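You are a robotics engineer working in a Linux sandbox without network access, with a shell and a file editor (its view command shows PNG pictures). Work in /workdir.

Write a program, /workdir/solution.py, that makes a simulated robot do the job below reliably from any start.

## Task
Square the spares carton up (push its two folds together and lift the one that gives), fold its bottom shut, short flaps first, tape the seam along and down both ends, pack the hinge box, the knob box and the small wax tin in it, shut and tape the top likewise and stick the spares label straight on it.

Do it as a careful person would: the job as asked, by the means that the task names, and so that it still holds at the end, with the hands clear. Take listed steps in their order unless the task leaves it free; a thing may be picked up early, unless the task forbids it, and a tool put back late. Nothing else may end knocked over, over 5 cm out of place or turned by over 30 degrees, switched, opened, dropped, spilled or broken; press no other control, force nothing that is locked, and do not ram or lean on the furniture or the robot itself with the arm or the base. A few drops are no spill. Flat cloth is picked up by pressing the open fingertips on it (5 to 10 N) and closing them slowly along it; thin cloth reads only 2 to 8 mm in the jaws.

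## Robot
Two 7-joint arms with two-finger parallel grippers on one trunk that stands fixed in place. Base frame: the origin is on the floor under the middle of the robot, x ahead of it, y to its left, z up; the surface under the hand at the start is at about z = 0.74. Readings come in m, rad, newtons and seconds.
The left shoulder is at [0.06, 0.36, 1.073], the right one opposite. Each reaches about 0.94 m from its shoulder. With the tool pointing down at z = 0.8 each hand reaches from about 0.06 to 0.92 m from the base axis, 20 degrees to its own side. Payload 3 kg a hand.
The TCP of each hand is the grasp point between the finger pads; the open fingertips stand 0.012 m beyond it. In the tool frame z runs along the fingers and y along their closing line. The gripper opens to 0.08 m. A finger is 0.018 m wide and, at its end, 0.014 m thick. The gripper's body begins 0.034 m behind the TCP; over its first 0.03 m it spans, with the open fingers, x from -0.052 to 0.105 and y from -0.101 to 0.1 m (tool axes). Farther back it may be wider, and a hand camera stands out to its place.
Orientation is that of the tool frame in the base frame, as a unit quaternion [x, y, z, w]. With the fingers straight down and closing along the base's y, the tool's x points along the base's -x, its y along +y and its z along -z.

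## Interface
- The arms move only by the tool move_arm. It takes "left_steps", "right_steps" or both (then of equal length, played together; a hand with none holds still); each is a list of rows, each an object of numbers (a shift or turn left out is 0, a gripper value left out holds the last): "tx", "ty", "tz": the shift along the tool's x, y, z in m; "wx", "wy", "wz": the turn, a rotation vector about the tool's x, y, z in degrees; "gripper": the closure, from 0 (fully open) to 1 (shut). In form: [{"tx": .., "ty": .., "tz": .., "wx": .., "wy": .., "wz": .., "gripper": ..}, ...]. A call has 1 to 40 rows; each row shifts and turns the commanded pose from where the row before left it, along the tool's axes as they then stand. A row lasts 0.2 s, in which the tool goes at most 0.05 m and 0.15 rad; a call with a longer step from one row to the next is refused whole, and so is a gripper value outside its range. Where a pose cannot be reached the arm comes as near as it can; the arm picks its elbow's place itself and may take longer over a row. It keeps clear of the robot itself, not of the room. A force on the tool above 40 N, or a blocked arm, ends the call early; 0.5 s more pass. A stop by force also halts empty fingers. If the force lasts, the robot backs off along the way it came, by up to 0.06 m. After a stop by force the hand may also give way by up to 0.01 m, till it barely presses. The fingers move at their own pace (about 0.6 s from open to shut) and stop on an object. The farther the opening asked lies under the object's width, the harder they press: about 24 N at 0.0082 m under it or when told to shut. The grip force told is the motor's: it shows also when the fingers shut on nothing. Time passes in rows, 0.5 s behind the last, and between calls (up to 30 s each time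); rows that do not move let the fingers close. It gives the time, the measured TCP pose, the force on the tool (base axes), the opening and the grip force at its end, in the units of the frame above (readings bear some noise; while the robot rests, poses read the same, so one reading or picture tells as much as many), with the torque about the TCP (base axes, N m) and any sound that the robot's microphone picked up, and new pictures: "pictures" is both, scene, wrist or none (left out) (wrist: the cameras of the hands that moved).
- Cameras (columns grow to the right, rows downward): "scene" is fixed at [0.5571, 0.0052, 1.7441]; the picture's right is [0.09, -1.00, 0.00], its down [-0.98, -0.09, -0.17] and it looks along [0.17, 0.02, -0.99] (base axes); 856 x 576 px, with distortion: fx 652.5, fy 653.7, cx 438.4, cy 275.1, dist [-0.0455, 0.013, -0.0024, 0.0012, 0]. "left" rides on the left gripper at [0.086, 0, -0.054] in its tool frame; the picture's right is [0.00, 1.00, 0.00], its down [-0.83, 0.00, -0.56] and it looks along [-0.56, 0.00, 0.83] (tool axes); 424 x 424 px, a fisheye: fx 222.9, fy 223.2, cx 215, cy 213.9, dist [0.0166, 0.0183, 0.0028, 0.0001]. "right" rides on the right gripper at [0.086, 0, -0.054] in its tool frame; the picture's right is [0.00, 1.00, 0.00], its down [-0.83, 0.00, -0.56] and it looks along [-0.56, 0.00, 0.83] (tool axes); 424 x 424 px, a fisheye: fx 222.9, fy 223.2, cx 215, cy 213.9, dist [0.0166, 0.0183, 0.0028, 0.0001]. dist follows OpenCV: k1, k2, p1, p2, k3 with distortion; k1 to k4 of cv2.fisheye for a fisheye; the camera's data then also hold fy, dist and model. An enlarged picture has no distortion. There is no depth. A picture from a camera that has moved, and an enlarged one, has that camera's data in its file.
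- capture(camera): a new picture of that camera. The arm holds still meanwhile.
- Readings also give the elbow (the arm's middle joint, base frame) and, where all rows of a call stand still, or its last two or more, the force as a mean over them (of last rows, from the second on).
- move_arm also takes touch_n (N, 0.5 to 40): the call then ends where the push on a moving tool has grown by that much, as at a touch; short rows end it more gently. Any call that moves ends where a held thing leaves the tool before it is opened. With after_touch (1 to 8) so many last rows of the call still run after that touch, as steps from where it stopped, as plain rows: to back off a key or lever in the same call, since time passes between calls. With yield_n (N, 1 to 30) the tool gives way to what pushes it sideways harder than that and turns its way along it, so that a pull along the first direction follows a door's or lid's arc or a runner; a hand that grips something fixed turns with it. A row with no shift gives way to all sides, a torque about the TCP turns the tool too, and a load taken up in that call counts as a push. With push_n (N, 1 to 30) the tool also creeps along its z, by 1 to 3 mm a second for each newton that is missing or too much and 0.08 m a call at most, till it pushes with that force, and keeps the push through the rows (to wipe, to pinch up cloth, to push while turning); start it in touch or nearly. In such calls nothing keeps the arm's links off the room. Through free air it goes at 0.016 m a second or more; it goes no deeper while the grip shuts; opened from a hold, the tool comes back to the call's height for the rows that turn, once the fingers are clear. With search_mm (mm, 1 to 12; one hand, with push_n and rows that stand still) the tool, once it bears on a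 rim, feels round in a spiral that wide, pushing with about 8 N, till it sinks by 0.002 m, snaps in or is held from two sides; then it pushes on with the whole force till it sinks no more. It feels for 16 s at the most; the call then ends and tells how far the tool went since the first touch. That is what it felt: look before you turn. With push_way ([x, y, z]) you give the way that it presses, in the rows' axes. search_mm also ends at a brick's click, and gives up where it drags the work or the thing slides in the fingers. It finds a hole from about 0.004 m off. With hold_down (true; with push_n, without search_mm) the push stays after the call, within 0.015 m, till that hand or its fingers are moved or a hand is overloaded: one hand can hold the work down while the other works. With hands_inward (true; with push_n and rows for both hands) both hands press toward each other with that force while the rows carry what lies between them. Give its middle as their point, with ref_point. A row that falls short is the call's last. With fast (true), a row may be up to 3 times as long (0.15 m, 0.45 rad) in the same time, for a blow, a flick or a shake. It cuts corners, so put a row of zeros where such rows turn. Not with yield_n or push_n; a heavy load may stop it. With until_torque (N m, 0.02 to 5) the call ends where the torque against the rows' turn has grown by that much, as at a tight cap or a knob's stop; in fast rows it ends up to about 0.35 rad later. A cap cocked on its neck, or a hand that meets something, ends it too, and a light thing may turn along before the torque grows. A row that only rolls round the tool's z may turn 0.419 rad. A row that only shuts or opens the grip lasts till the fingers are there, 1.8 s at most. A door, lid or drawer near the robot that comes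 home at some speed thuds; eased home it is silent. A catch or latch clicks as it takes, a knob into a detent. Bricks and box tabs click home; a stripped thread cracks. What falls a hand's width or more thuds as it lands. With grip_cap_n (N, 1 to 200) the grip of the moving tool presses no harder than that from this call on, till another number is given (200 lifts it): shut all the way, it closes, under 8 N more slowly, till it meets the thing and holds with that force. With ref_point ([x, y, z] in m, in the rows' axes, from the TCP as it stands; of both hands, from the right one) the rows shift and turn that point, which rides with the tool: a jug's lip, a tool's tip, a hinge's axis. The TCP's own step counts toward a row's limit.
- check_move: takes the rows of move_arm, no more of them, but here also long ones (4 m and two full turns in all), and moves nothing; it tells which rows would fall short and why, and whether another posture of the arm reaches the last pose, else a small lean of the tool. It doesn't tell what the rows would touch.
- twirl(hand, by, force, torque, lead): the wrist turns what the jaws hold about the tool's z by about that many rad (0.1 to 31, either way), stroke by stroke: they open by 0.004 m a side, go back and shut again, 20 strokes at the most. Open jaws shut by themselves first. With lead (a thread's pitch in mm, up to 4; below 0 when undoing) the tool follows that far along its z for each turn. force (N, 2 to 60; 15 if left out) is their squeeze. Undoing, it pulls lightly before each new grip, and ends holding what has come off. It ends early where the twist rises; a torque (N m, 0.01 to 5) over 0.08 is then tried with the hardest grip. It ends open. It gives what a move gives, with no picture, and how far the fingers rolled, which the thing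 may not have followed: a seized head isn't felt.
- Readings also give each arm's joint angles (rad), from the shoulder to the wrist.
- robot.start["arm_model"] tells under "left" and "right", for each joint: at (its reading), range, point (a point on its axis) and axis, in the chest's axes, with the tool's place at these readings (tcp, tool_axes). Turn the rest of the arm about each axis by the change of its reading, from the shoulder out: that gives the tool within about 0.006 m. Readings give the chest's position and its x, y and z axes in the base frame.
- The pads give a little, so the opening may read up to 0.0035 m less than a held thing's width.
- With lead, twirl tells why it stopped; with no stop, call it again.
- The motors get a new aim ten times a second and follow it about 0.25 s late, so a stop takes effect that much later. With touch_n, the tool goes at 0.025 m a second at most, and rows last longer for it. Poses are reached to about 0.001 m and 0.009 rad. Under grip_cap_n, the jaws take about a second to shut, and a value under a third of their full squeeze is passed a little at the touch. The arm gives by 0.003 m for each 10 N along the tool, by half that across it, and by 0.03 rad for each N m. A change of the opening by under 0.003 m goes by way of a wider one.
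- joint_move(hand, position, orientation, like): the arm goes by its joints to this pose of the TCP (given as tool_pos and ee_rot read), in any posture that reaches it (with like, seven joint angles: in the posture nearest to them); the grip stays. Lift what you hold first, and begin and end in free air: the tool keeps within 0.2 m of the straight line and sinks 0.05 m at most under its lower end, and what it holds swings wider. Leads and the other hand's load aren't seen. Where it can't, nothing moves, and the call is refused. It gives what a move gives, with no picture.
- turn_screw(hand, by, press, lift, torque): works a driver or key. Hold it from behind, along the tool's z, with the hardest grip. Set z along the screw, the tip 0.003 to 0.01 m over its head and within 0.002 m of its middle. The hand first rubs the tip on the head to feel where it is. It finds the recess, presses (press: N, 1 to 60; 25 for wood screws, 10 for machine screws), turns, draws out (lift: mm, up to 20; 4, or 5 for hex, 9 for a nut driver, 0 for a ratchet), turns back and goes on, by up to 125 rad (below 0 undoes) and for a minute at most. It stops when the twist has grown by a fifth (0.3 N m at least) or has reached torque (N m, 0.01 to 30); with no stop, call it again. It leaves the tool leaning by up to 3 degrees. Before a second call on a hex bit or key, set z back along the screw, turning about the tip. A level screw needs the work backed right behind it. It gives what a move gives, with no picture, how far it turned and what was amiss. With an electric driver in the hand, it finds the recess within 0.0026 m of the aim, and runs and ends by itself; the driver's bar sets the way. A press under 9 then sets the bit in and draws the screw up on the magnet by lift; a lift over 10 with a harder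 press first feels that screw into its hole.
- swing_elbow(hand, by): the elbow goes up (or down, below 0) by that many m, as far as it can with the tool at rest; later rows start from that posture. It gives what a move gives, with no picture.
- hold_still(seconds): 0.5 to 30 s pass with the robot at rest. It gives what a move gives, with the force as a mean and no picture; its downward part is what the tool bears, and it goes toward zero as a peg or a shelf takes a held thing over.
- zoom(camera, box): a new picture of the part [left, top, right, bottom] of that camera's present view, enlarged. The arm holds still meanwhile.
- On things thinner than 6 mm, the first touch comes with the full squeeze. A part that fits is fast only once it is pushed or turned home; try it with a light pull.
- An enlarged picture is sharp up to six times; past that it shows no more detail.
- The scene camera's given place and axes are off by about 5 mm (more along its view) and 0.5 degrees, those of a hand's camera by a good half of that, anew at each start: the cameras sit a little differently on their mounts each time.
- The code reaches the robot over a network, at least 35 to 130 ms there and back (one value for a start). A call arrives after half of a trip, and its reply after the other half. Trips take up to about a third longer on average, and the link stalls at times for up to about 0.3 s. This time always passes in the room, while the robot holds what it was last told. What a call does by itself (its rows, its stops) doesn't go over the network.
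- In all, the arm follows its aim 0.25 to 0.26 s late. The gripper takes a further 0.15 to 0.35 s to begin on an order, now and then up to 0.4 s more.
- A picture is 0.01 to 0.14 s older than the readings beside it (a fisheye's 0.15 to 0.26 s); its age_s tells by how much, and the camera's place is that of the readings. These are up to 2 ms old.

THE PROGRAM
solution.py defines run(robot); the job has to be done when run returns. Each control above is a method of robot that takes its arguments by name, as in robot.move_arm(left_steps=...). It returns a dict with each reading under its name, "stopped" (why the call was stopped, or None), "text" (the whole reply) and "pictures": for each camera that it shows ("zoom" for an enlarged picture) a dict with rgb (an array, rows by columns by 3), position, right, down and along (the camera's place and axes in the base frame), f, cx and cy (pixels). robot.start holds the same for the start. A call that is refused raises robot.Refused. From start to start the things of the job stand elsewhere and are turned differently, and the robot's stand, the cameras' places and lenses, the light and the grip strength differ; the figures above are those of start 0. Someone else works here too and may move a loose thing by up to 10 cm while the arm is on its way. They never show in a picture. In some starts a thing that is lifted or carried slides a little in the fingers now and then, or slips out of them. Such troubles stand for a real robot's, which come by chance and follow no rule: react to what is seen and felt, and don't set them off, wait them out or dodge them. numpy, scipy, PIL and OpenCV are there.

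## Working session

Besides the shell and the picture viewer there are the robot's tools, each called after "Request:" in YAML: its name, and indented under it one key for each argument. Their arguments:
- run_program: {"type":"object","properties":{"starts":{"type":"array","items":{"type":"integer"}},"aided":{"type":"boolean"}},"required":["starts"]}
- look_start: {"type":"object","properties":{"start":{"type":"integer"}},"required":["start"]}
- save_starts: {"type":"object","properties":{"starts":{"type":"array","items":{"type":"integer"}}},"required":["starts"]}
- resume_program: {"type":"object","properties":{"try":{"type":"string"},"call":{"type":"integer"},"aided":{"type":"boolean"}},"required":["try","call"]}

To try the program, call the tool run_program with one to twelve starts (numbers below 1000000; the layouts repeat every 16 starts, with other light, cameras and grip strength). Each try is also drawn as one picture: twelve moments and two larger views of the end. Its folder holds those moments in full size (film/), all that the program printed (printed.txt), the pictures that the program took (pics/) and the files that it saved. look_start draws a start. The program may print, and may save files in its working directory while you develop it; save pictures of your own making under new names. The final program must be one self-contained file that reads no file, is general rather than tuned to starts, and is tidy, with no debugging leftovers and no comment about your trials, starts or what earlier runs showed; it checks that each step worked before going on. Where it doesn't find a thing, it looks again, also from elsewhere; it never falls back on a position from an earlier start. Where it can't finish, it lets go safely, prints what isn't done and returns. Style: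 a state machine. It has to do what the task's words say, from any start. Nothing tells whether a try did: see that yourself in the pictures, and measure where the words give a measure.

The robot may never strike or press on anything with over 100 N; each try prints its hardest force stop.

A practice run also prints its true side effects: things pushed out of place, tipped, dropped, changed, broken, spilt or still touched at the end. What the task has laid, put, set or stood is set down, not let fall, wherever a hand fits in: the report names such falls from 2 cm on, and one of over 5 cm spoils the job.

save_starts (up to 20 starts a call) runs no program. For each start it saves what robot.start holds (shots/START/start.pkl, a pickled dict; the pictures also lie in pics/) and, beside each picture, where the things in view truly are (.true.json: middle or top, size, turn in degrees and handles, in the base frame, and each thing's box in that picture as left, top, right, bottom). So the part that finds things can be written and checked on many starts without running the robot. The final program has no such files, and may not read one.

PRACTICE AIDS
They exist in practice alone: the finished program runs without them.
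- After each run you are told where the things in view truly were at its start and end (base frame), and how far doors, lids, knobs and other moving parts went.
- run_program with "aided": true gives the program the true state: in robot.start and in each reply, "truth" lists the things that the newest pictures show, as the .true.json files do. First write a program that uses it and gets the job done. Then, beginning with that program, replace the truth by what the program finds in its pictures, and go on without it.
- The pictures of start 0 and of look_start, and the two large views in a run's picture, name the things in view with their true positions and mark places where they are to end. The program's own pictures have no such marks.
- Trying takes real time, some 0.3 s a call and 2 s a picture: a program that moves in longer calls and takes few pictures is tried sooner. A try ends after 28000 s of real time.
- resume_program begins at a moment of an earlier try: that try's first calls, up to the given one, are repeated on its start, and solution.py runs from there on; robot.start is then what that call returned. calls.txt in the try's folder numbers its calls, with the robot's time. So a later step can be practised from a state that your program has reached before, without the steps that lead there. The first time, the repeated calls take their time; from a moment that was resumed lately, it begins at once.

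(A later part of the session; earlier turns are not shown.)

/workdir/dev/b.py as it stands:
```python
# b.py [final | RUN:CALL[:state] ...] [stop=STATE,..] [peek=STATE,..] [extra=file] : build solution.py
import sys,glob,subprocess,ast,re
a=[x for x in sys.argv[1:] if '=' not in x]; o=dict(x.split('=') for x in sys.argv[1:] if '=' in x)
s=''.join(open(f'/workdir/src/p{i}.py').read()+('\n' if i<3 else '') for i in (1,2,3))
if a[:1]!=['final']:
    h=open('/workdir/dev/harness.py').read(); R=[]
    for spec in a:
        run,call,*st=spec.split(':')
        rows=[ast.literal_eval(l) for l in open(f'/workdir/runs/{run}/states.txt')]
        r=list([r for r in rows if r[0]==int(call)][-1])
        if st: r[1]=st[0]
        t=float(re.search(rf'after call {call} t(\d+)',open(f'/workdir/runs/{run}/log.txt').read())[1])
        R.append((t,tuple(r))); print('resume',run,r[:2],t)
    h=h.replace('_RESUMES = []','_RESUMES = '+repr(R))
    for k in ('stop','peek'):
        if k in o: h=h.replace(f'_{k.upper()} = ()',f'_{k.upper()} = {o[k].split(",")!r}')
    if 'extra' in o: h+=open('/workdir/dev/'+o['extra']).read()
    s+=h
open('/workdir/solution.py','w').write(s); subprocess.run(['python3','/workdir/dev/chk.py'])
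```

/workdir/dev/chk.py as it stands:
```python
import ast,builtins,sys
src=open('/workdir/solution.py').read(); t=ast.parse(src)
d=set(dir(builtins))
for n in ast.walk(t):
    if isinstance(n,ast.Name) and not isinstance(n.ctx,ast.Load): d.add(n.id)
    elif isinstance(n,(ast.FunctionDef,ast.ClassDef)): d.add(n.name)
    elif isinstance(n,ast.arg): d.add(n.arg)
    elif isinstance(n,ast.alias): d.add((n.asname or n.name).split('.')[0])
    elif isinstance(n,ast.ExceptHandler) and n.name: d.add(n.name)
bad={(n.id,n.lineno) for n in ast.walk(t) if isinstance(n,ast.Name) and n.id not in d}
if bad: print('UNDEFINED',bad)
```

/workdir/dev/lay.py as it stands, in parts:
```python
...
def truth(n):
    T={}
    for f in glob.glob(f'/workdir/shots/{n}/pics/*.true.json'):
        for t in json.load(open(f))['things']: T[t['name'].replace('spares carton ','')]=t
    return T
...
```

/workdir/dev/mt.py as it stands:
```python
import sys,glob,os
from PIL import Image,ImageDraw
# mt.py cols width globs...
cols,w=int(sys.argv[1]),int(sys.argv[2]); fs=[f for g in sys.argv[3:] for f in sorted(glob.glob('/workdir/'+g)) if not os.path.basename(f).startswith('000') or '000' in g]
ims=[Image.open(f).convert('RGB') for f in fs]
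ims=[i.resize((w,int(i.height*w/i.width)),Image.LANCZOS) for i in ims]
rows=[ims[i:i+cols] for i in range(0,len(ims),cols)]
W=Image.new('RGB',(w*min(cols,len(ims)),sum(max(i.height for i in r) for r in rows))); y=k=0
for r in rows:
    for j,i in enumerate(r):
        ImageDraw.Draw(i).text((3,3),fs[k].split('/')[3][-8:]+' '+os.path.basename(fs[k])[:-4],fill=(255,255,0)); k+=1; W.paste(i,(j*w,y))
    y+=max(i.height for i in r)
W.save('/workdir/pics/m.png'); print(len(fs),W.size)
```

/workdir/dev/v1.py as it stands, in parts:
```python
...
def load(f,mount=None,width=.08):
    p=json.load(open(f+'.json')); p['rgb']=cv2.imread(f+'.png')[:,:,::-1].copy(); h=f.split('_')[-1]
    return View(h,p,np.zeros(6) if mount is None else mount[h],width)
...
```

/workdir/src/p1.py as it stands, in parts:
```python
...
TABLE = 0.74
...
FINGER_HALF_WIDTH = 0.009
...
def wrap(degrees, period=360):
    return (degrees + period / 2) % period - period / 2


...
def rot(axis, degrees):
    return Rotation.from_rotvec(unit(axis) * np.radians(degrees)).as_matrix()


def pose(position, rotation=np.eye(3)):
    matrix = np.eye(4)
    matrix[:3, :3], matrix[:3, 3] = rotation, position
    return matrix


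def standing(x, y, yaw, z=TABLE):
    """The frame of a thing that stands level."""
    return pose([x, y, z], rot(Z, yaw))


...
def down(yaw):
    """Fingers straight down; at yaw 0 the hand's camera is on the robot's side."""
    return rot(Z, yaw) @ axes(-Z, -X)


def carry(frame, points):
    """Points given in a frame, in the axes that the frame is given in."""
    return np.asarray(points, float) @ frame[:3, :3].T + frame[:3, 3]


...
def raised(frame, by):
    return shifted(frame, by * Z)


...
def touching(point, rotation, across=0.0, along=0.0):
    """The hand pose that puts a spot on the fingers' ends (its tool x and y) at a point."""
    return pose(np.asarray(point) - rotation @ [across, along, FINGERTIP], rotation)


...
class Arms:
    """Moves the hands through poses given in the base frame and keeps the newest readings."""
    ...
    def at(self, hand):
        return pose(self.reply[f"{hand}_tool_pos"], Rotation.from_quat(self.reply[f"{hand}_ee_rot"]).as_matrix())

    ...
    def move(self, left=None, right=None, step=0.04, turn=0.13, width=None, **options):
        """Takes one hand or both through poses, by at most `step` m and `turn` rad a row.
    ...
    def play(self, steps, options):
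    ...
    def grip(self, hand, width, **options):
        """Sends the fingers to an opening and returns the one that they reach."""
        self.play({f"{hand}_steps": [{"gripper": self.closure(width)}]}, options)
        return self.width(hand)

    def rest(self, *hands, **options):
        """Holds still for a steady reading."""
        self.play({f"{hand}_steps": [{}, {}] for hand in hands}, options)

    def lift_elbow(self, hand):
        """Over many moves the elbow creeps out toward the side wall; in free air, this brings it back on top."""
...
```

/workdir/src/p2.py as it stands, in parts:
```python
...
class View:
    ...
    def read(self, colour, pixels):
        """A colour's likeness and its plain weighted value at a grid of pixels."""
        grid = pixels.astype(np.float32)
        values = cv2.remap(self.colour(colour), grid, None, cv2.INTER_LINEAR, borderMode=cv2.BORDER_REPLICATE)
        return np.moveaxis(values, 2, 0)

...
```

View /workdir/pics/m.png

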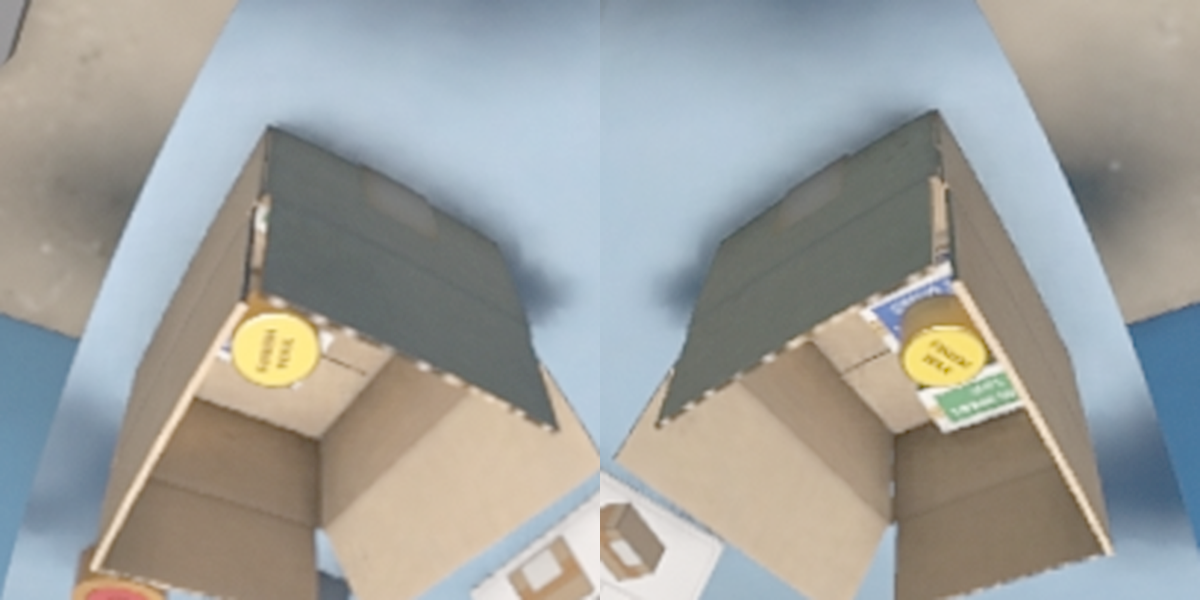

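```bash
cd /workdir; cat > dev/pk.py <<'E'
# pk.py RUN.. : items in the carton's frame at each inspection while packing
import sys,pickle,ast
exec(''.join(open(f'/workdir/src/p{i}.py').read() for i in (1,2,3)))
for run in sys.argv[1:]:
    last=None
    for n,ts in pickle.load(open(f'/workdir/runs/{run}/truth.pkl','rb')):
        T={t['name']:t for t in ts}; I=T.get('spares carton inside')
        if not I: continue
        F=standing(*I['top'][:2],I['yaw']); o=''
        for k in ('hinge box','knob box','small wax tin'):
            if k in T:
                p=carry(np.linalg.inv(F),T[k]['centre'])
                if np.abs(p[:2]).max()<.2: o+=f" {k[-9:-4]}{np.round(p*1000).astype(int)} y{wrap(T[k]['yaw']-I['yaw'],180):.0f} t{T[k]['tilt']}"
        if o and o!=last: print(run,n,f"{I['yaw']:.0f}",o); last=o
E
python3 dev/pk.py 042_start226 042_start231 041_start219 | cut -c1-170; python3 dev/lg.py 042_start226 163 207 | grep -v "fit \|views" | cut -c1-130
```

```text
042_start226 178 -178  hinge[84 22 23] y89 t0
042_start226 194 -177  hinge[84 23 23] y89 t0 knob[-11  23  24] y-90 t5
042_start226 207 -177  hinge[84 23 23] y89 t0 knob[-11  23  24] y-90 t5 l wax[ 9 22 57] y18 t5
042_start226 215 90  hinge[84 23 23] y89 t0 knob[-11  23  24] y-90 t6 l wax[ 9 21 57] y18 t6
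042_start226 220 90  hinge[84 23 23] y89 t0 knob[-11  23  24] y-90 t5 l wax[ 9 21 57] y19 t5
042_start226 228 179  hinge[84 23 23] y89 t0 knob[-11  23  24] y-90 t5 l wax[ 9 20 57] y19 t5
042_start226 237 179  hinge[85 23 23] y89 t0 knob[-10  23  24] y-90 t5 l wax[10 21 57] y19 t5
042_start226 246 -180  hinge[84 24 23] y89 t0 knob[-11  23  24] y-90 t5 l wax[10 21 57] y19 t5
042_start226 256 -180  hinge[84 23 22] y89 t0 knob[-11  22  24] y-89 t5 l wax[10 20 57] y19 t5
042_start226 285 -180  hinge[84 23 22] y89 t0 knob[-10  22  24] y-90 t5 l wax[10 20 57] y19 t5
042_start226 334 -179  hinge[84 24 22] y89 t0 knob[-10  23  24] y-90 t5 l wax[12 21 57] y18 t5
042_start226 351 -179  hinge[84 24 22] y89 t0 knob[-10  23  23] y-90 t5 l wax[12 21 57] y18 t5
042_start226 382 -179  hinge[85 24 22] y89 t0 knob[-8 22 24] y-90 t5 l wax[13 21 57] y18 t5
042_start226 400 -179  hinge[85 24 22] y-90 t0 knob[-8 22 23] y-90 t5 l wax[14 21 57] y18 t5
042_start226 429 -177  hinge[85 24 22] y89 t0 knob[-7 22 23] y89 t5 l wax[15 20 57] y17 t5
042_start231 169 179  hinge[40 23 22] y-88 t1
042_start231 185 179  hinge[47 23 22] y-88 t1 knob[-16  21  24] y-90 t5
042_start231 198 179  hinge[47 23 22] y-88 t1 knob[-16  21  24] y-90 t6 l wax[ 6 20 57] y40 t6
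042_start231 206 91  hinge[46 21 23] y-89 t1 knob[-17  20  24] y89 t6 l wax[ 6 20 57] y39 t6
042_start231 212 90  hinge[46 23 22] y-88 t1 knob[-17  20  24] y-90 t6 l wax[ 6 20 57] y40 t6
042_start231 220 180  hinge[46 22 22] y-88 t1 knob[-17  20  24] y89 t6 l wax[ 6 20 57] y39 t6
042_start231 229 180  hinge[46 22 22] y-88 t1 knob[-17  20  24] y-90 t6 l wax[ 6 20 57] y39 t6
042_start231 237 180  hinge[46 22 22] y-88 t1 knob[-17  20  24] y-90 t6 l wax[ 6 20 57] y40 t6
042_start231 247 180  hinge[47 22 22] y-88 t0 knob[-16  20  24] y-90 t6 l wax[ 7 19 57] y40 t6
042_start231 276 180  hinge[47 22 22] y-88 t0 knob[-16  20  24] y-90 t5 l wax[ 8 20 57] y40 t5
042_start231 323 -180  hinge[46 22 22] y-88 t0 knob[-17  19  24] y-89 t5 l wax[ 8 19 57] y40 t5
042_start231 369 -172  hinge[47 22 22] y-88 t0 knob[-15  20  24] y-90 t5 l wax[ 9 20 57] y39 t5
042_start231 387 -172  hinge[46 22 22] y-88 t0 knob[-16  20  24] y-90 t5 l wax[ 9 20 57] y39 t5
042_start231 418 -172  hinge[47 22 22] y-88 t0 knob[-15  19  24] y-89 t5 l wax[10 19 57] y39 t5
041_start219 219 -179  hinge[81 20 22] y88 t0
041_start219 235 -178  hinge[82 20 22] y88 t0 knob[-10  22  24] y88 t4
041_start219 248 -178  hinge[82 20 22] y88 t0 knob[-10  22  24] y88 t5 l wax[13 17 57] y-51 t5
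041_start219 256 90  hinge[81 20 22] y89 t0 knob[-11  21  24] y89 t5 l wax[12 16 57] y-50 t5
041_start219 271 180  hinge[85 19 22] y89 t0 knob[-15  20  24] y-90 t5 l wax[30 13 46] y-54 t47
041_start219 278 -180  hinge[85 20 22] y89 t0 knob[-15  20  24] y-90 t5 l wax[30 13 45] y-54 t47
041_start219 279 -180  knob[-15  20  24] y-90 t5 l wax[30 13 45] y-54 t47
041_start219 281 -180  knob[-15  21  24] y-90 t5 l wax[30 14 45] y-53 t47
041_start219 282 -180  knob[-15  21  24] y-90 t5 l wax[30 14 45] y-54 t47
041_start219 283 -180  knob[-16  21  24] y-90 t5 l wax[30 14 45] y-54 t47
041_start219 284 -180  knob[-16  20  24] y-90 t5 l wax[30 14 45] y-54 t47
163 t410 pick_up L[.818 .531 .8] f[.9 .2 .6] w69.6
164 t412 pick_up L[.818 .532 .766] f[-.5 .7 -.7] w69.6
165 t414 grip<pick_up L[.818 .532 .766] f[.3 -.7 -.3] w47.4 g27
166 t416 pick_up L[.819 .531 .827] f[-.3 .9 -1.6] w47.4
167 t422 pack:1328 L[.609 .037 .94] f[0. 1.2 -1.8] w47.4
168 t430 pack:1330 L[.611 .039 .788] f[-.9 .7 -2.8] w47.4 TOUCH 6 (
169 t431 grip<release L[.611 .039 .788] f[0. -.5 .2] w64.0
170 t433 push_to_end L[.64 .039 .818] f[-.3 .7 -.1] w64.0
171 t434 grip<push_to_end L[.64 .039 .818] f[.3 0. -.2] w.0 g18
172 t436 push_to_end L[.641 .038 .781] f[-.3 .3 .7] w.0
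173 t437 push_to_end L[.64 .038 .78] f[1.6 .1 1.2] w.0 g18
174 t439 grip<push_to_end L[.639 .039 .779] f[-.2 -.8 .6] w80.2
175 t440 grip<push_to_end L[.639 .039 .779] f[-.5 -.1 1.1] w50.1
176 t443 pack:1337 L[.641 .037 .95] f[0. 1.1 .2] w50.1
STATE pack after call 178 t447 upright
179 t449 stand_by R[.551 -.217 1.1] f[-.4 1. -1.3] w39.9
182 t455 pick_up L[.64 .464 .808] f[-.5 -.2 -.5] w73.8
183 t458 pick_up L[.64 .465 .772] f[.3 .4 -.2] w73.8
184 t460 grip<pick_up L[.639 .465 .772] f[.6 1. -.5] w51.9 g26
185 t462 pick_up L[.64 .465 .832] f[.5 -.8 -.4] w51.9
186 t467 pack:1328 L[.655 .044 .94] f[0. .5 -1.4] w51.9
187 t474 pack:1330 L[.655 .045 .786] f[.4 -1. -.1] w51.9
188 t475 grip<release L[.655 .045 .787] f[.9 -2.1 1.3] w68.0
189 t478 push_to_end L[.613 .043 .819] f[.4 .5 .3] w68.0
190 t479 grip<push_to_end L[.613 .043 .819] f[-.4 -.3 .1] w.0 g20
191 t482 push_to_end L[.612 .044 .79] f[-.2 -.1 .3] w.0 TOUCH 3 (
192 t484 pack:1337 L[.642 .045 .95] f[.1 .4 -.1] w.0
STATE pack after call 194 t488 upright
195 t490 stand_by R[.552 -.215 1.101] f[.2 .8 .5] w39.9
198 t497 pick_up L[.819 .42 .807] f[0. -.1 .5] w79.6
199 t499 pick_up L[.82 .422 .77] f[.6 .2 -1.2] w79.6
200 t501 grip<pick_up L[.82 .422 .769] f[-.2 -.7 .2] w54.5 g26
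201 t503 pick_up L[.82 .422 .829] f[.5 .2 -.2] w54.5
202 t508 pack:1328 L[.643 .05 .941] f[.4 .1 -1.3] w54.5
203 t514 pack:1330 L[.642 .05 .813] f[-.6 -.6 .4] w54.5 TOUCH 4 (
204 t515 grip<release L[.641 .05 .813] f[0. -.9 .6] w70.7
205 t518 pack:1337 L[.643 .05 .951] f[1.1 -.7 -.4] w70.7
STATE turn_crosswise after call 207 t522 upright
```

```bash
cd /workdir; for r in 042_start231 041_start219; do grep "STATE pack" runs/$r/log.txt | head -1; python3 dev/lg.py $r 150 236 | grep "pack:\|push_to\|release" | cut -c1-120; done; grep "STATE pack" runs/04[12]*/log.txt | awk '{print $1,$5}' | tr '\n' ' '; python3 dev/mt.py 3 420 runs/042_start231/pics/2[0-4]?_left.png
```

```text
STATE pack after call 153 t399 upright
161 t420 pack:1328 L[.604 .004 .944] f[.5 -.4 -1.1] w47.8
162 t427 pack:1330 L[.602 .001 .786] f[.2 .1 -2.2] w47.8 TOUCH 6 (
163 t428 grip<release L[.601 .001 .785] f[-.5 -1.5 -.8] w63.8
164 t430 push_to_end L[.63 0. .819] f[.2 -.2 -.3] w63.8
165 t432 grip<push_to_end L[.63 0. .818] f[-.5 .3 -.1] w.1 g20
166 t434 push_to_end L[.631 .001 .789] f[0. .2 .5] w.1 TOUCH 3 (
167 t437 pack:1337 L[.629 -.001 .95] f[-.1 0. .1] w.1
177 t462 pack:1328 L[.651 .005 .94] f[-.6 .3 -.3] w51.6
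178 t469 pack:1330 L[.652 .004 .794] f[-.5 .5 .6] w51.6 TOUCH 6 (
179 t470 grip<release L[.652 .003 .795] f[1. -.4 1.4] w67.5
180 t473 push_to_end L[.609 .009 .82] f[.8 -.2 .8] w67.6
181 t474 grip<push_to_end L[.61 .009 .82] f[-.7 -.4 -.7] w.0 g19
182 t476 push_to_end L[.61 .006 .794] f[.5 -.3 -.2] w.0 TOUCH 3 (
183 t479 pack:1337 L[.638 .008 .949] f[-.9 .9 -.4] w.0
193 t504 pack:1328 L[.637 .009 .943] f[.1 .2 -.9] w54.6
194 t510 pack:1330 L[.635 .004 .816] f[-1.6 -.2 -.2] w54.6 TOUCH 5 (
195 t511 grip<release L[.635 .004 .816] f[-.3 -.2 .3] w70.9
196 t513 pack:1337 L[.639 .009 .95] f[-.2 .6 -.1] w70.9
STATE pack after call 200 t438 upright
173 t367 grip<release:837<set_down:844 R[.647 -.502 .768] f[0. .2 0.] w38.0
208 t457 pack:1274 L[.612 -.063 .939] f[-.2 -.5 -1.3] w48.0
209 t464 pack:1276 L[.611 -.064 .787] f[-.5 .1 -2.4] w48.0 TOUCH 6 (
210 t466 grip<release L[.612 -.064 .787] f[-.6 -.2 .3] w63.8
211 t468 push_to_end L[.639 -.061 .818] f[.8 -.2 -.3] w63.8
212 t469 grip<push_to_end L[.639 -.061 .817] f[-.7 .1 .8] w.0 g19
213 t471 push_to_end L[.641 -.062 .78] f[.2 -.2 .3] w.0
214 t472 push_to_end L[.64 -.063 .78] f[1.1 .5 -.6] w.0 g19
215 t474 grip<push_to_end L[.64 -.064 .78] f[.8 1.2 -1.] w80.0
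216 t475 grip<push_to_end L[.64 -.064 .78] f[-.8 0. .1] w50.0
217 t478 pack:1283 L[.641 -.063 .95] f[.4 -.9 -.3] w50.0
227 t500 pack:1274 L[.655 -.059 .941] f[-.1 .7 -1.6] w51.7
228 t507 pack:1276 L[.652 -.058 .786] f[.3 -1.6 -.1] w51.7
229 t508 grip<release L[.652 -.058 .786] f[.4 -2. .4] w67.4
230 t510 push_to_end L[.612 -.058 .817] f[-.1 0. 0.] w67.4
231 t512 grip<push_to_end L[.612 -.058 .817] f[-.2 -.2 .3] w.2 g20
232 t514 push_to_end L[.612 -.059 .789] f[.3 -.3 1.] w.2 TOUCH 3 (
233 t516 pack:1283 L[.64 -.056 .95] f[-.7 .4 .2] w.2
runs/041_start219/log.txt:STATE 200 runs/041_start219/log.txt:STATE 219 runs/041_start219/log.txt:STATE 235 runs/042_start226/log.txt:STATE 159 runs/042_start226/log.txt:STATE 178 runs/042_start226/log.txt:STATE 194 runs/042_start231/log.txt:STATE 153 runs/042_start231/log.txt:STATE 169 runs/042_start231/log.txt:STATE 185 6 (1260, 840)
```

```bash
cd /workdir; cat > dev/x3.py <<'E'

def run(robot):
    a = Arms(robot)
    def show(s): print(s, 'L', a.at('left')[:3,3].round(4), np.round(a.reply['left_ft_force'],1), 'R', a.at('right')[:3,3].round(4), np.round(a.reply['right_ft_force'],1), round(a.reply['time'],1), a.reply['stopped'], flush=True)
    R = rot(Y,-20)@down(0)
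    a.move(left=touching([0.56,0.40,TABLE+0.03],R,across=FINGER_HALF_WIDTH), right=pose([0.56,-0.16,TABLE+0.05],down(0)), width=0.03); show('over')
    a.move(left=touching([0.56,0.40,TABLE-0.002],R,across=FINGER_HALF_WIDTH), step=0.008); show('down')
    a.play({'left_steps':[{}]*6}, dict(push_n=16, hold_down=True, push_way=list(map(float,R.T@-Z)))); show('held'); print(a.reply['text'][:1500])
    a.move(right=pose([0.56,-0.16,TABLE],down(0)), touch_n=3); show('touch')
    a.move(right=pose([0.56,-0.16,TABLE+0.05],down(0))); show('up')
    a.move(right=pose([0.56,-0.16,TABLE],down(0)), touch_n=3); show('touch')
    a.move(right=pose([0.56,-0.16,TABLE+0.05],down(0))); show('up')
    a.grip('right',0); show('grip')
    a.rest('right', pictures='wrist'); show('pic')
    a.lift_elbow('right'); a.reply=robot.joint_move(hand='right',position=[0.56,-0.2,0.9],orientation=[0,1,0,0]); show('jm')
    a.aim['left']=a.at('left')
    a.move(left=raised(a.aim['left'],0.05)); show('lifted'); print(a.aim['left'][:3,3])
E
python3 dev/b.py extra=x3.py
```

```text
(no output)
```

Request:
run_program:
  starts: [0]
  aided: true

```text
start 0: the program crashed; ended at 4 s after 2 calls; force stops 1, the hardest at 50 N; side effects: none; picture: runs/043_start0/film.png
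truly, at the start (base frame, m): hinge box middle [0.613, 0.335, 0.755], turned 121.0 degrees; spares carton inside top [0.677, 0.153, 0.823], turned -107.0 degrees; knob box middle [0.754, 0.341, 0.758], turned 162.0 degrees; small wax tin middle [0.837, -0.102, 0.757], turned 72.0 degrees; spares label middle [0.828, -0.288, 0.815], turned -80.0 degrees; red tape gun middle [0.639, -0.333, 0.769], turned 92.0 degrees; spares carton left bottom flap middle [0.645, 0.195, 0.748], turned to 0.0 degrees (shut 90.0, open 0.0); spares carton back bottom flap middle [0.586, 0.014, 0.751], turned to 0.0 degrees (shut 90.0, open 0.0); spares carton front bottom flap middle [0.632, 0.167, 0.742], turned to 0.0 degrees (shut 90.0, open 0.0); spares carton back wall middle [0.674, -0.013, 0.751], turned to 178.0 degrees (shut 90.0, open 0.0); spares carton left wall middle [0.728, 0.169, 0.748], turned to 2.0 degrees (shut 90.0, open 0.0); spares carton back top flap middle [0.761, -0.039, 0.751], turned to 0.0 degrees (shut 90.0, open 0.0); spares carton left top flap middle [0.812, 0.144, 0.748], turned to 0.0 degrees (shut 90.0, open 0.0); label feeder middle [0.854, -0.284, 0.777], turned -80.0 degrees; spares carton front top flap middle [0.807, 0.114, 0.742], turned to 0.0 degrees (shut 90.0, open 0.0)
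truly, at the end (base frame, m): hinge box middle [0.614, 0.332, 0.755], turned 121.0 degrees; spares carton inside top [0.677, 0.153, 0.824], turned -107.0 degrees; knob box middle [0.754, 0.341, 0.758], turned 162.0 degrees; small wax tin middle [0.837, -0.102, 0.757], turned 72.0 degrees; spares label middle [0.828, -0.288, 0.815], turned -80.0 degrees; spares carton right bottom flap middle [0.582, -0.017, 0.745], turned to -0.0 degrees (shut 90.0, open 0.0); spares carton right wall middle [0.665, -0.042, 0.745], turned to 2.0 degrees (shut 90.0, open 0.0); red tape gun middle [0.639, -0.333, 0.769], turned 92.0 degrees; spares carton back bottom flap middle [0.587, 0.013, 0.751], turned to 0.0 degrees (shut 90.0, open 0.0); spares carton back wall middle [0.674, -0.013, 0.751], turned to 178.0 degrees (shut 90.0, open 0.0); spares carton right top flap middle [0.749, -0.067, 0.745], turned to -0.0 degrees (shut 90.0, open 0.0); spares carton left bottom flap middle [0.645, 0.194, 0.748], turned to 0.0 degrees (shut 90.0, open 0.0); spares carton back top flap middle [0.762, -0.039, 0.751], turned to 0.0 degrees (shut 90.0, open 0.0); spares carton front bottom flap middle [0.633, 0.166, 0.742], turned to -0.0 degrees (shut 90.0, open 0.0); spares carton left wall middle [0.729, 0.169, 0.748], turned to 2.0 degrees (shut 90.0, open 0.0); label feeder middle [0.854, -0.284, 0.777], turned -80.0 degrees
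truly, parts that move: spares carton left bottom flap turns from 90 (shut) to 0 (open) degrees: 0 at the start, 0 to 0 on the way, 0 at the end; spares carton back bottom flap turns from 90 (shut) to 0 (open) degrees: 0 at the start, 0 to 0 on the way, 0 at the end; spares carton front bottom flap turns from 90 (shut) to 0 (open) degrees: 0 at the start, 0 to 0 on the way, -0 at the end; spares carton back wall turns from 90 (shut) to 0 (open) degrees: 178 at the start, 178 to 178 on the way, 178 at the end; spares carton left wall turns from 90 (shut) to 0 (open) degrees: 2 at the start, 2 to 2 on the way, 2 at the end; spares carton back top flap turns from 90 (shut) to 0 (open) degrees: 0 at the start, 0 to 0 on the way, 0 at the end; spares carton left top flap turns from 90 (shut) to 0 (open) degrees: 0 at the start, 0 to 0 on the way, 0 at the end; spares carton front top flap turns from 90 (shut) to 0 (open) degrees: 0 at the start, 0 to 0 on the way, 0 at the end
over L [0.564 0.4   0.786] [-0.5  0.3  1.1] R [ 0.561 -0.159  0.79 ] [-0.2  0.   0.4] 2.2 None
Traceback (most recent call last):
  File "solution.py", line 1568, in run
    a.move(left=touching([0.56,0.40,TABLE-0.002],R,across=FINGER_HALF_WIDTH), step=0.008); show('down')
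    ~~~~~~^^^^^^^^^^^^^^^^^^^^^^^^^^^^^^^^^^^^^^^^^^^^^^^^^^^^^^^^^^^^^^^^^^^^^^^^^^^^^^^
  File "solution.py", line 186, in move
    if self.play(steps, options):
       ~~~~~~~~~^^^^^^^^^^^^^^^^
  File "solution.py", line 210, in play
    raise Setback(f"the arm {stopped}")
<run_path>.Setback: the arm stopped in row 5 (left hand): the force on the tool passed its limit at 50 N (the readings are from after the stop); the commanded pose is now the measured one
```

```bash
cd /workdir; sed -i 's/0.56,0.40/0.56,0.53/g; s/0.56,-0.16/0.535,-0.125/g' dev/x3.py; python3 dev/b.py extra=x3.py
```

```text
(no output)
```

Request:
run_program:
  starts: [0]
  aided: true

```text
start 0: the program ran to its end; ended at 19 s after 11 calls; force stops 0; side effects: none; picture: runs/044_start0/film.png
truly, at the start (base frame, m): hinge box middle [0.613, 0.335, 0.755], turned 121.0 degrees; spares carton inside top [0.677, 0.153, 0.823], turned -107.0 degrees; knob box middle [0.754, 0.341, 0.758], turned 162.0 degrees; small wax tin middle [0.837, -0.102, 0.757], turned 72.0 degrees; spares label middle [0.828, -0.288, 0.815], turned -80.0 degrees; red tape gun middle [0.639, -0.333, 0.769], turned 92.0 degrees; spares carton left bottom flap middle [0.645, 0.195, 0.748], turned to 0.0 degrees (shut 90.0, open 0.0); spares carton back bottom flap middle [0.586, 0.014, 0.751], turned to 0.0 degrees (shut 90.0, open 0.0); spares carton front bottom flap middle [0.632, 0.167, 0.742], turned to 0.0 degrees (shut 90.0, open 0.0); spares carton back wall middle [0.674, -0.013, 0.751], turned to 178.0 degrees (shut 90.0, open 0.0); spares carton left wall middle [0.728, 0.169, 0.748], turned to 2.0 degrees (shut 90.0, open 0.0); spares carton back top flap middle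 [0.761, -0.039, 0.751], turned to 0.0 degrees (shut 90.0, open 0.0); spares carton left top flap middle [0.812, 0.144, 0.748], turned to 0.0 degrees (shut 90.0, open 0.0); label feeder middle [0.854, -0.284, 0.777], turned -80.0 degrees; spares carton front top flap middle [0.807, 0.114, 0.742], turned to 0.0 degrees (shut 90.0, open 0.0)
truly, at the end (base frame, m): hinge box middle [0.613, 0.335, 0.755], turned 121.0 degrees; spares carton inside top [0.677, 0.153, 0.823], turned -107.0 degrees; knob box middle [0.754, 0.341, 0.758], turned 162.0 degrees; small wax tin middle [0.837, -0.102, 0.757], turned 72.0 degrees; spares label middle [0.828, -0.288, 0.815], turned -80.0 degrees; red tape gun middle [0.639, -0.333, 0.769], turned 92.0 degrees; spares carton right bottom flap middle [0.582, -0.016, 0.745], turned to -0.0 degrees (shut 90.0, open 0.0); spares carton right wall middle [0.665, -0.042, 0.745], turned to 2.0 degrees (shut 90.0, open 0.0); spares carton back bottom flap middle [0.586, 0.014, 0.751], turned to 0.0 degrees (shut 90.0, open 0.0); spares carton back wall middle [0.674, -0.013, 0.751], turned to 178.0 degrees (shut 90.0, open 0.0); spares carton right top flap middle [0.749, -0.066, 0.745], turned to -0.0 degrees (shut 90.0, open 0.0); spares carton back top flap middle [0.761, -0.039, 0.751], turned to 0.0 degrees (shut 90.0, open 0.0); label feeder middle [0.854, -0.284, 0.777], turned -80.0 degrees; spares carton left bottom flap middle [0.645, 0.195, 0.748], turned to 0.0 degrees (shut 90.0, open 0.0); spares carton front bottom flap middle [0.632, 0.167, 0.742], turned to 0.0 degrees (shut 90.0, open 0.0); spares carton left wall middle [0.728, 0.169, 0.748], turned to 2.0 degrees (shut 90.0, open 0.0)
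truly, parts that move: spares carton left bottom flap turns from 90 (shut) to 0 (open) degrees: 0 at the start, 0 to 0 on the way, 0 at the end; spares carton back bottom flap turns from 90 (shut) to 0 (open) degrees: 0 at the start, 0 to 0 on the way, 0 at the end; spares carton front bottom flap turns from 90 (shut) to 0 (open) degrees: 0 at the start, 0 to 0 on the way, 0 at the end; spares carton back wall turns from 90 (shut) to 0 (open) degrees: 178 at the start, 178 to 178 on the way, 178 at the end; spares carton left wall turns from 90 (shut) to 0 (open) degrees: 2 at the start, 2 to 2 on the way, 2 at the end; spares carton back top flap turns from 90 (shut) to 0 (open) degrees: 0 at the start, 0 to 0 on the way, 0 at the end; spares carton left top flap turns from 90 (shut) to 0 (open) degrees: 0 at the start, 0 to 0 on the way, 0 at the end; spares carton front top flap turns from 90 (shut) to 0 (open) degrees: 0 at the start, 0 to 0 on the way, 0 at the end
over L [0.564 0.53  0.786] [-0.7  0.5  0.8] R [ 0.534 -0.123  0.79 ] [-0.3  0.5  0.7] 2.6 None
down L [0.565 0.53  0.755] [-1.7 -2.5  9.4] R [ 0.535 -0.124  0.79 ] [-1.3 -0.1 -0.7] 4.4 None
held L [0.565 0.53  0.755] [-3.5 -2.3 17.5] R [ 0.535 -0.124  0.79 ] [1.  0.2 0.8] 6.2 None
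time: 6.2
left_tool_pos: [0.5653, 0.5304, 0.7546]
left_ee_rot: [0.001, 0.985, 0.001, 0.174]
left_ft_force: [-3.5, -2.3, 17.5]
left_mean force: [-3.79, -2.21, 15.56]
left_still pressing with: 16
left_moment: [-0.26, 0.09, -0.04]
left_grip_width: 0.0305
left_grip_force: 0.3
left_joint angles: [-0.634, 0.618, 0.332, 2.386, 0.351, -0.173, -0.749]
left_elbow: [0.2748, 0.4846, 1.285]
right_tool_pos: [0.5352, -0.124, 0.7905]
right_ee_rot: [0.0, 1.0, 0.0, 0.001]
right_ft_force: [1.0, 0.2, 0.8]
right_mean force: [0.06, 0.05, -0.07]
right_moment: [-0.01, -0.01, 0.01]
right_grip_width: 0.0302
right_grip_force: 0.2
right_joint angles: [0.379, 0.468, 0.073, 2.271, -0.086, 0.405, 0.522]
right_elbow: [0.2569, -0.2747, 1.3169]
left joints allow a turn about the tool's z of: [4.538, -3.84]
chest position: [-0.0005, -0.0003, 1.0728]
chest axes: [[1.0, 0.0, 0.0004], [0.0, 1.0, 0.0003], [-0.0004, -0.0003, 1.0]]
touch L [0.565 0.53  0.755] [-3.  -1.7 15.9] R [ 0.534 -0.126  0.752] [-1.7  0.   2.9] 8.6 stopped in row 3 (right hand): the force on the tool changed by as much as was asked; the commanded pose now lies on the row's line, as far along as the tool got
up L [0.565 0.53  0.755] [-4.8 -1.6 17. ] R [ 0.535 -0.125  0.79 ] [-1.2  0.3  0.3] 9.8 None
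touch L [0.565 0.53  0.755] [-4.7 -2.4 17. ] R [ 0.536 -0.126  0.752] [ 0.2 -0.8 -0.5] 12.2 stopped in row 3 (right hand): the force on the tool changed by as much as was asked; the commanded pose now lies on the row's line, as far along as the tool got
up L [0.565 0.53  0.755] [-4.3 -0.9 16.3] R [ 0.535 -0.125  0.79 ] [ 0.9 -0.7  1.1] 13.4 None
grip L [0.565 0.53  0.755] [-4.  -1.  16.2] R [ 0.535 -0.125  0.79 ] [-0.7 -0.5 -0.2] 14.7 None
pic L [0.565 0.53  0.755] [-3.8 -1.7 16.2] R [ 0.535 -0.125  0.79 ] [1.3 0.3 0.1] 15.7 None
jm L [0.565 0.53  0.755] [-4.1 -1.8 16.7] R [ 0.56 -0.2   0.9 ] [-0.2  0.4 -0.8] 17.7 None
lifted L [0.566 0.533 0.796] [ 1.1  0.3 -0.3] R [ 0.561 -0.199  0.9  ] [-0.5 -0.2  0. ] 18.8 None
[0.566 0.533 0.796]
```

```bash
cd /workdir; python3 - <<'E'
import pickle
for run,ns in (('042_start226',(158,178,194,207)),('041_start219',(199,219,235)),('042_start231',(152,169,185))):
  for n,ts in pickle.load(open(f'/workdir/runs/{run}/truth.pkl','rb')):
    if any(abs(n-m)<=2 for m in ns):
        T={t['name']:t for t in ts}; print(run,n,T['spares carton inside']['top'],T['spares carton inside']['yaw'],[(k[:4],T[k]['centre']) for k in ('hinge box','knob box') if k in T and T[k]['centre'][1]<.2], [(k[14:],t['now']) for k,t in T.items() if 'top flap' in k])
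E
grep -B3 "STATE pack" runs/042_start226/log.txt | grep "fit" | cut -c1-120
```

```text
042_start226 159 [0.643, 0.061, 0.748] -178.0 [] [('back top flap', -29.2), ('front top flap', -1.5), ('right top flap', 0.9), ('left top flap', -1.2)]
042_start226 178 [0.644, 0.066, 0.748] -178.0 [('hing', [0.561, 0.041, 0.763])] [('back top flap', -29.0), ('front top flap', -1.4), ('right top flap', 0.9), ('left top flap', -1.2)]
042_start226 194 [0.645, 0.072, 0.748] -177.0 [('hing', [0.562, 0.045, 0.763]), ('knob', [0.657, 0.05, 0.764])] [('back top flap', -29.0), ('front top flap', -1.4), ('right top flap', 0.9), ('left top flap', -1.2)]
042_start226 207 [0.645, 0.072, 0.748] -177.0 [('hing', [0.562, 0.045, 0.763]), ('knob', [0.657, 0.05, 0.764])] [('back top flap', -29.0), ('front top flap', -1.4), ('right top flap', 0.9), ('left top flap', -1.2)]
041_start219 200 [0.644, -0.042, 0.748] -180.0 [] [('back top flap', -29.1), ('front top flap', -1.5), ('right top flap', 0.8), ('left top flap', -1.1)]
041_start219 219 [0.643, -0.037, 0.748] -179.0 [('hing', [0.562, -0.058, 0.762])] [('back top flap', -29.0), ('front top flap', -1.4), ('right top flap', 0.8), ('left top flap', -1.1)]
041_start219 235 [0.644, -0.033, 0.748] -178.0 [('hing', [0.563, -0.056, 0.762]), ('knob', [0.655, -0.055, 0.764])] [('back top flap', -29.0), ('front top flap', -1.4), ('right top flap', 0.8), ('left top flap', -1.1)]
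042_start231 152 [0.632, 0.021, 0.748] 177.0 [] [('front top flap', -1.5), ('back top flap', -28.1), ('right top flap', 0.9), ('left top flap', -1.2)]
042_start231 169 [0.639, 0.027, 0.748] 179.0 [('hing', [0.599, 0.005, 0.762])] [('back top flap', -27.6), ('front top flap', -1.3), ('right top flap', -1.5), ('left top flap', -1.1)]
042_start231 185 [0.638, 0.028, 0.748] 179.0 [('hing', [0.591, 0.006, 0.762]), ('knob', [0.654, 0.007, 0.764])] [('front top flap', -1.3), ('back top flap', -27.8), ('right top flap', -1.4), ('left top flap', -1.5)]
    fit shaded card [  0.64    0.061   1.289  92.691  -2.547 -31.122   1.787  -1.771] score 0.88 from [0.638 0.059 1.667
    fit shaded card [  0.64    0.06    1.28   92.69   -2.548 -31.232   1.781  -1.752] score 0.88 from [0.64  0.06  1.299
    fit shaded card [  0.64    0.061   1.288  92.692  -2.547 -31.12    1.782  -1.767] score 0.88 from [0.64  0.06  1.299
    fit shaded card [  0.64    0.066   1.472  92.512  -2.542 -29.773   1.828  -2.162] score 0.87 from [0.64  0.06  1.299
    fit shaded card [  0.64    0.066   1.453  92.526  -2.543 -29.767   1.828  -2.137] score 0.87 from [0.64  0.066 1.472
    fit shaded card [  0.641   0.072   2.846  92.239  -2.52  -27.252   1.549  -2.537] score 0.87 from [0.64  0.066 1.472
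    fit shaded card [  0.641   0.072   2.848  92.238  -2.52  -27.246   1.551  -2.538] score 0.87 from [0.641 0.072 2.846
```

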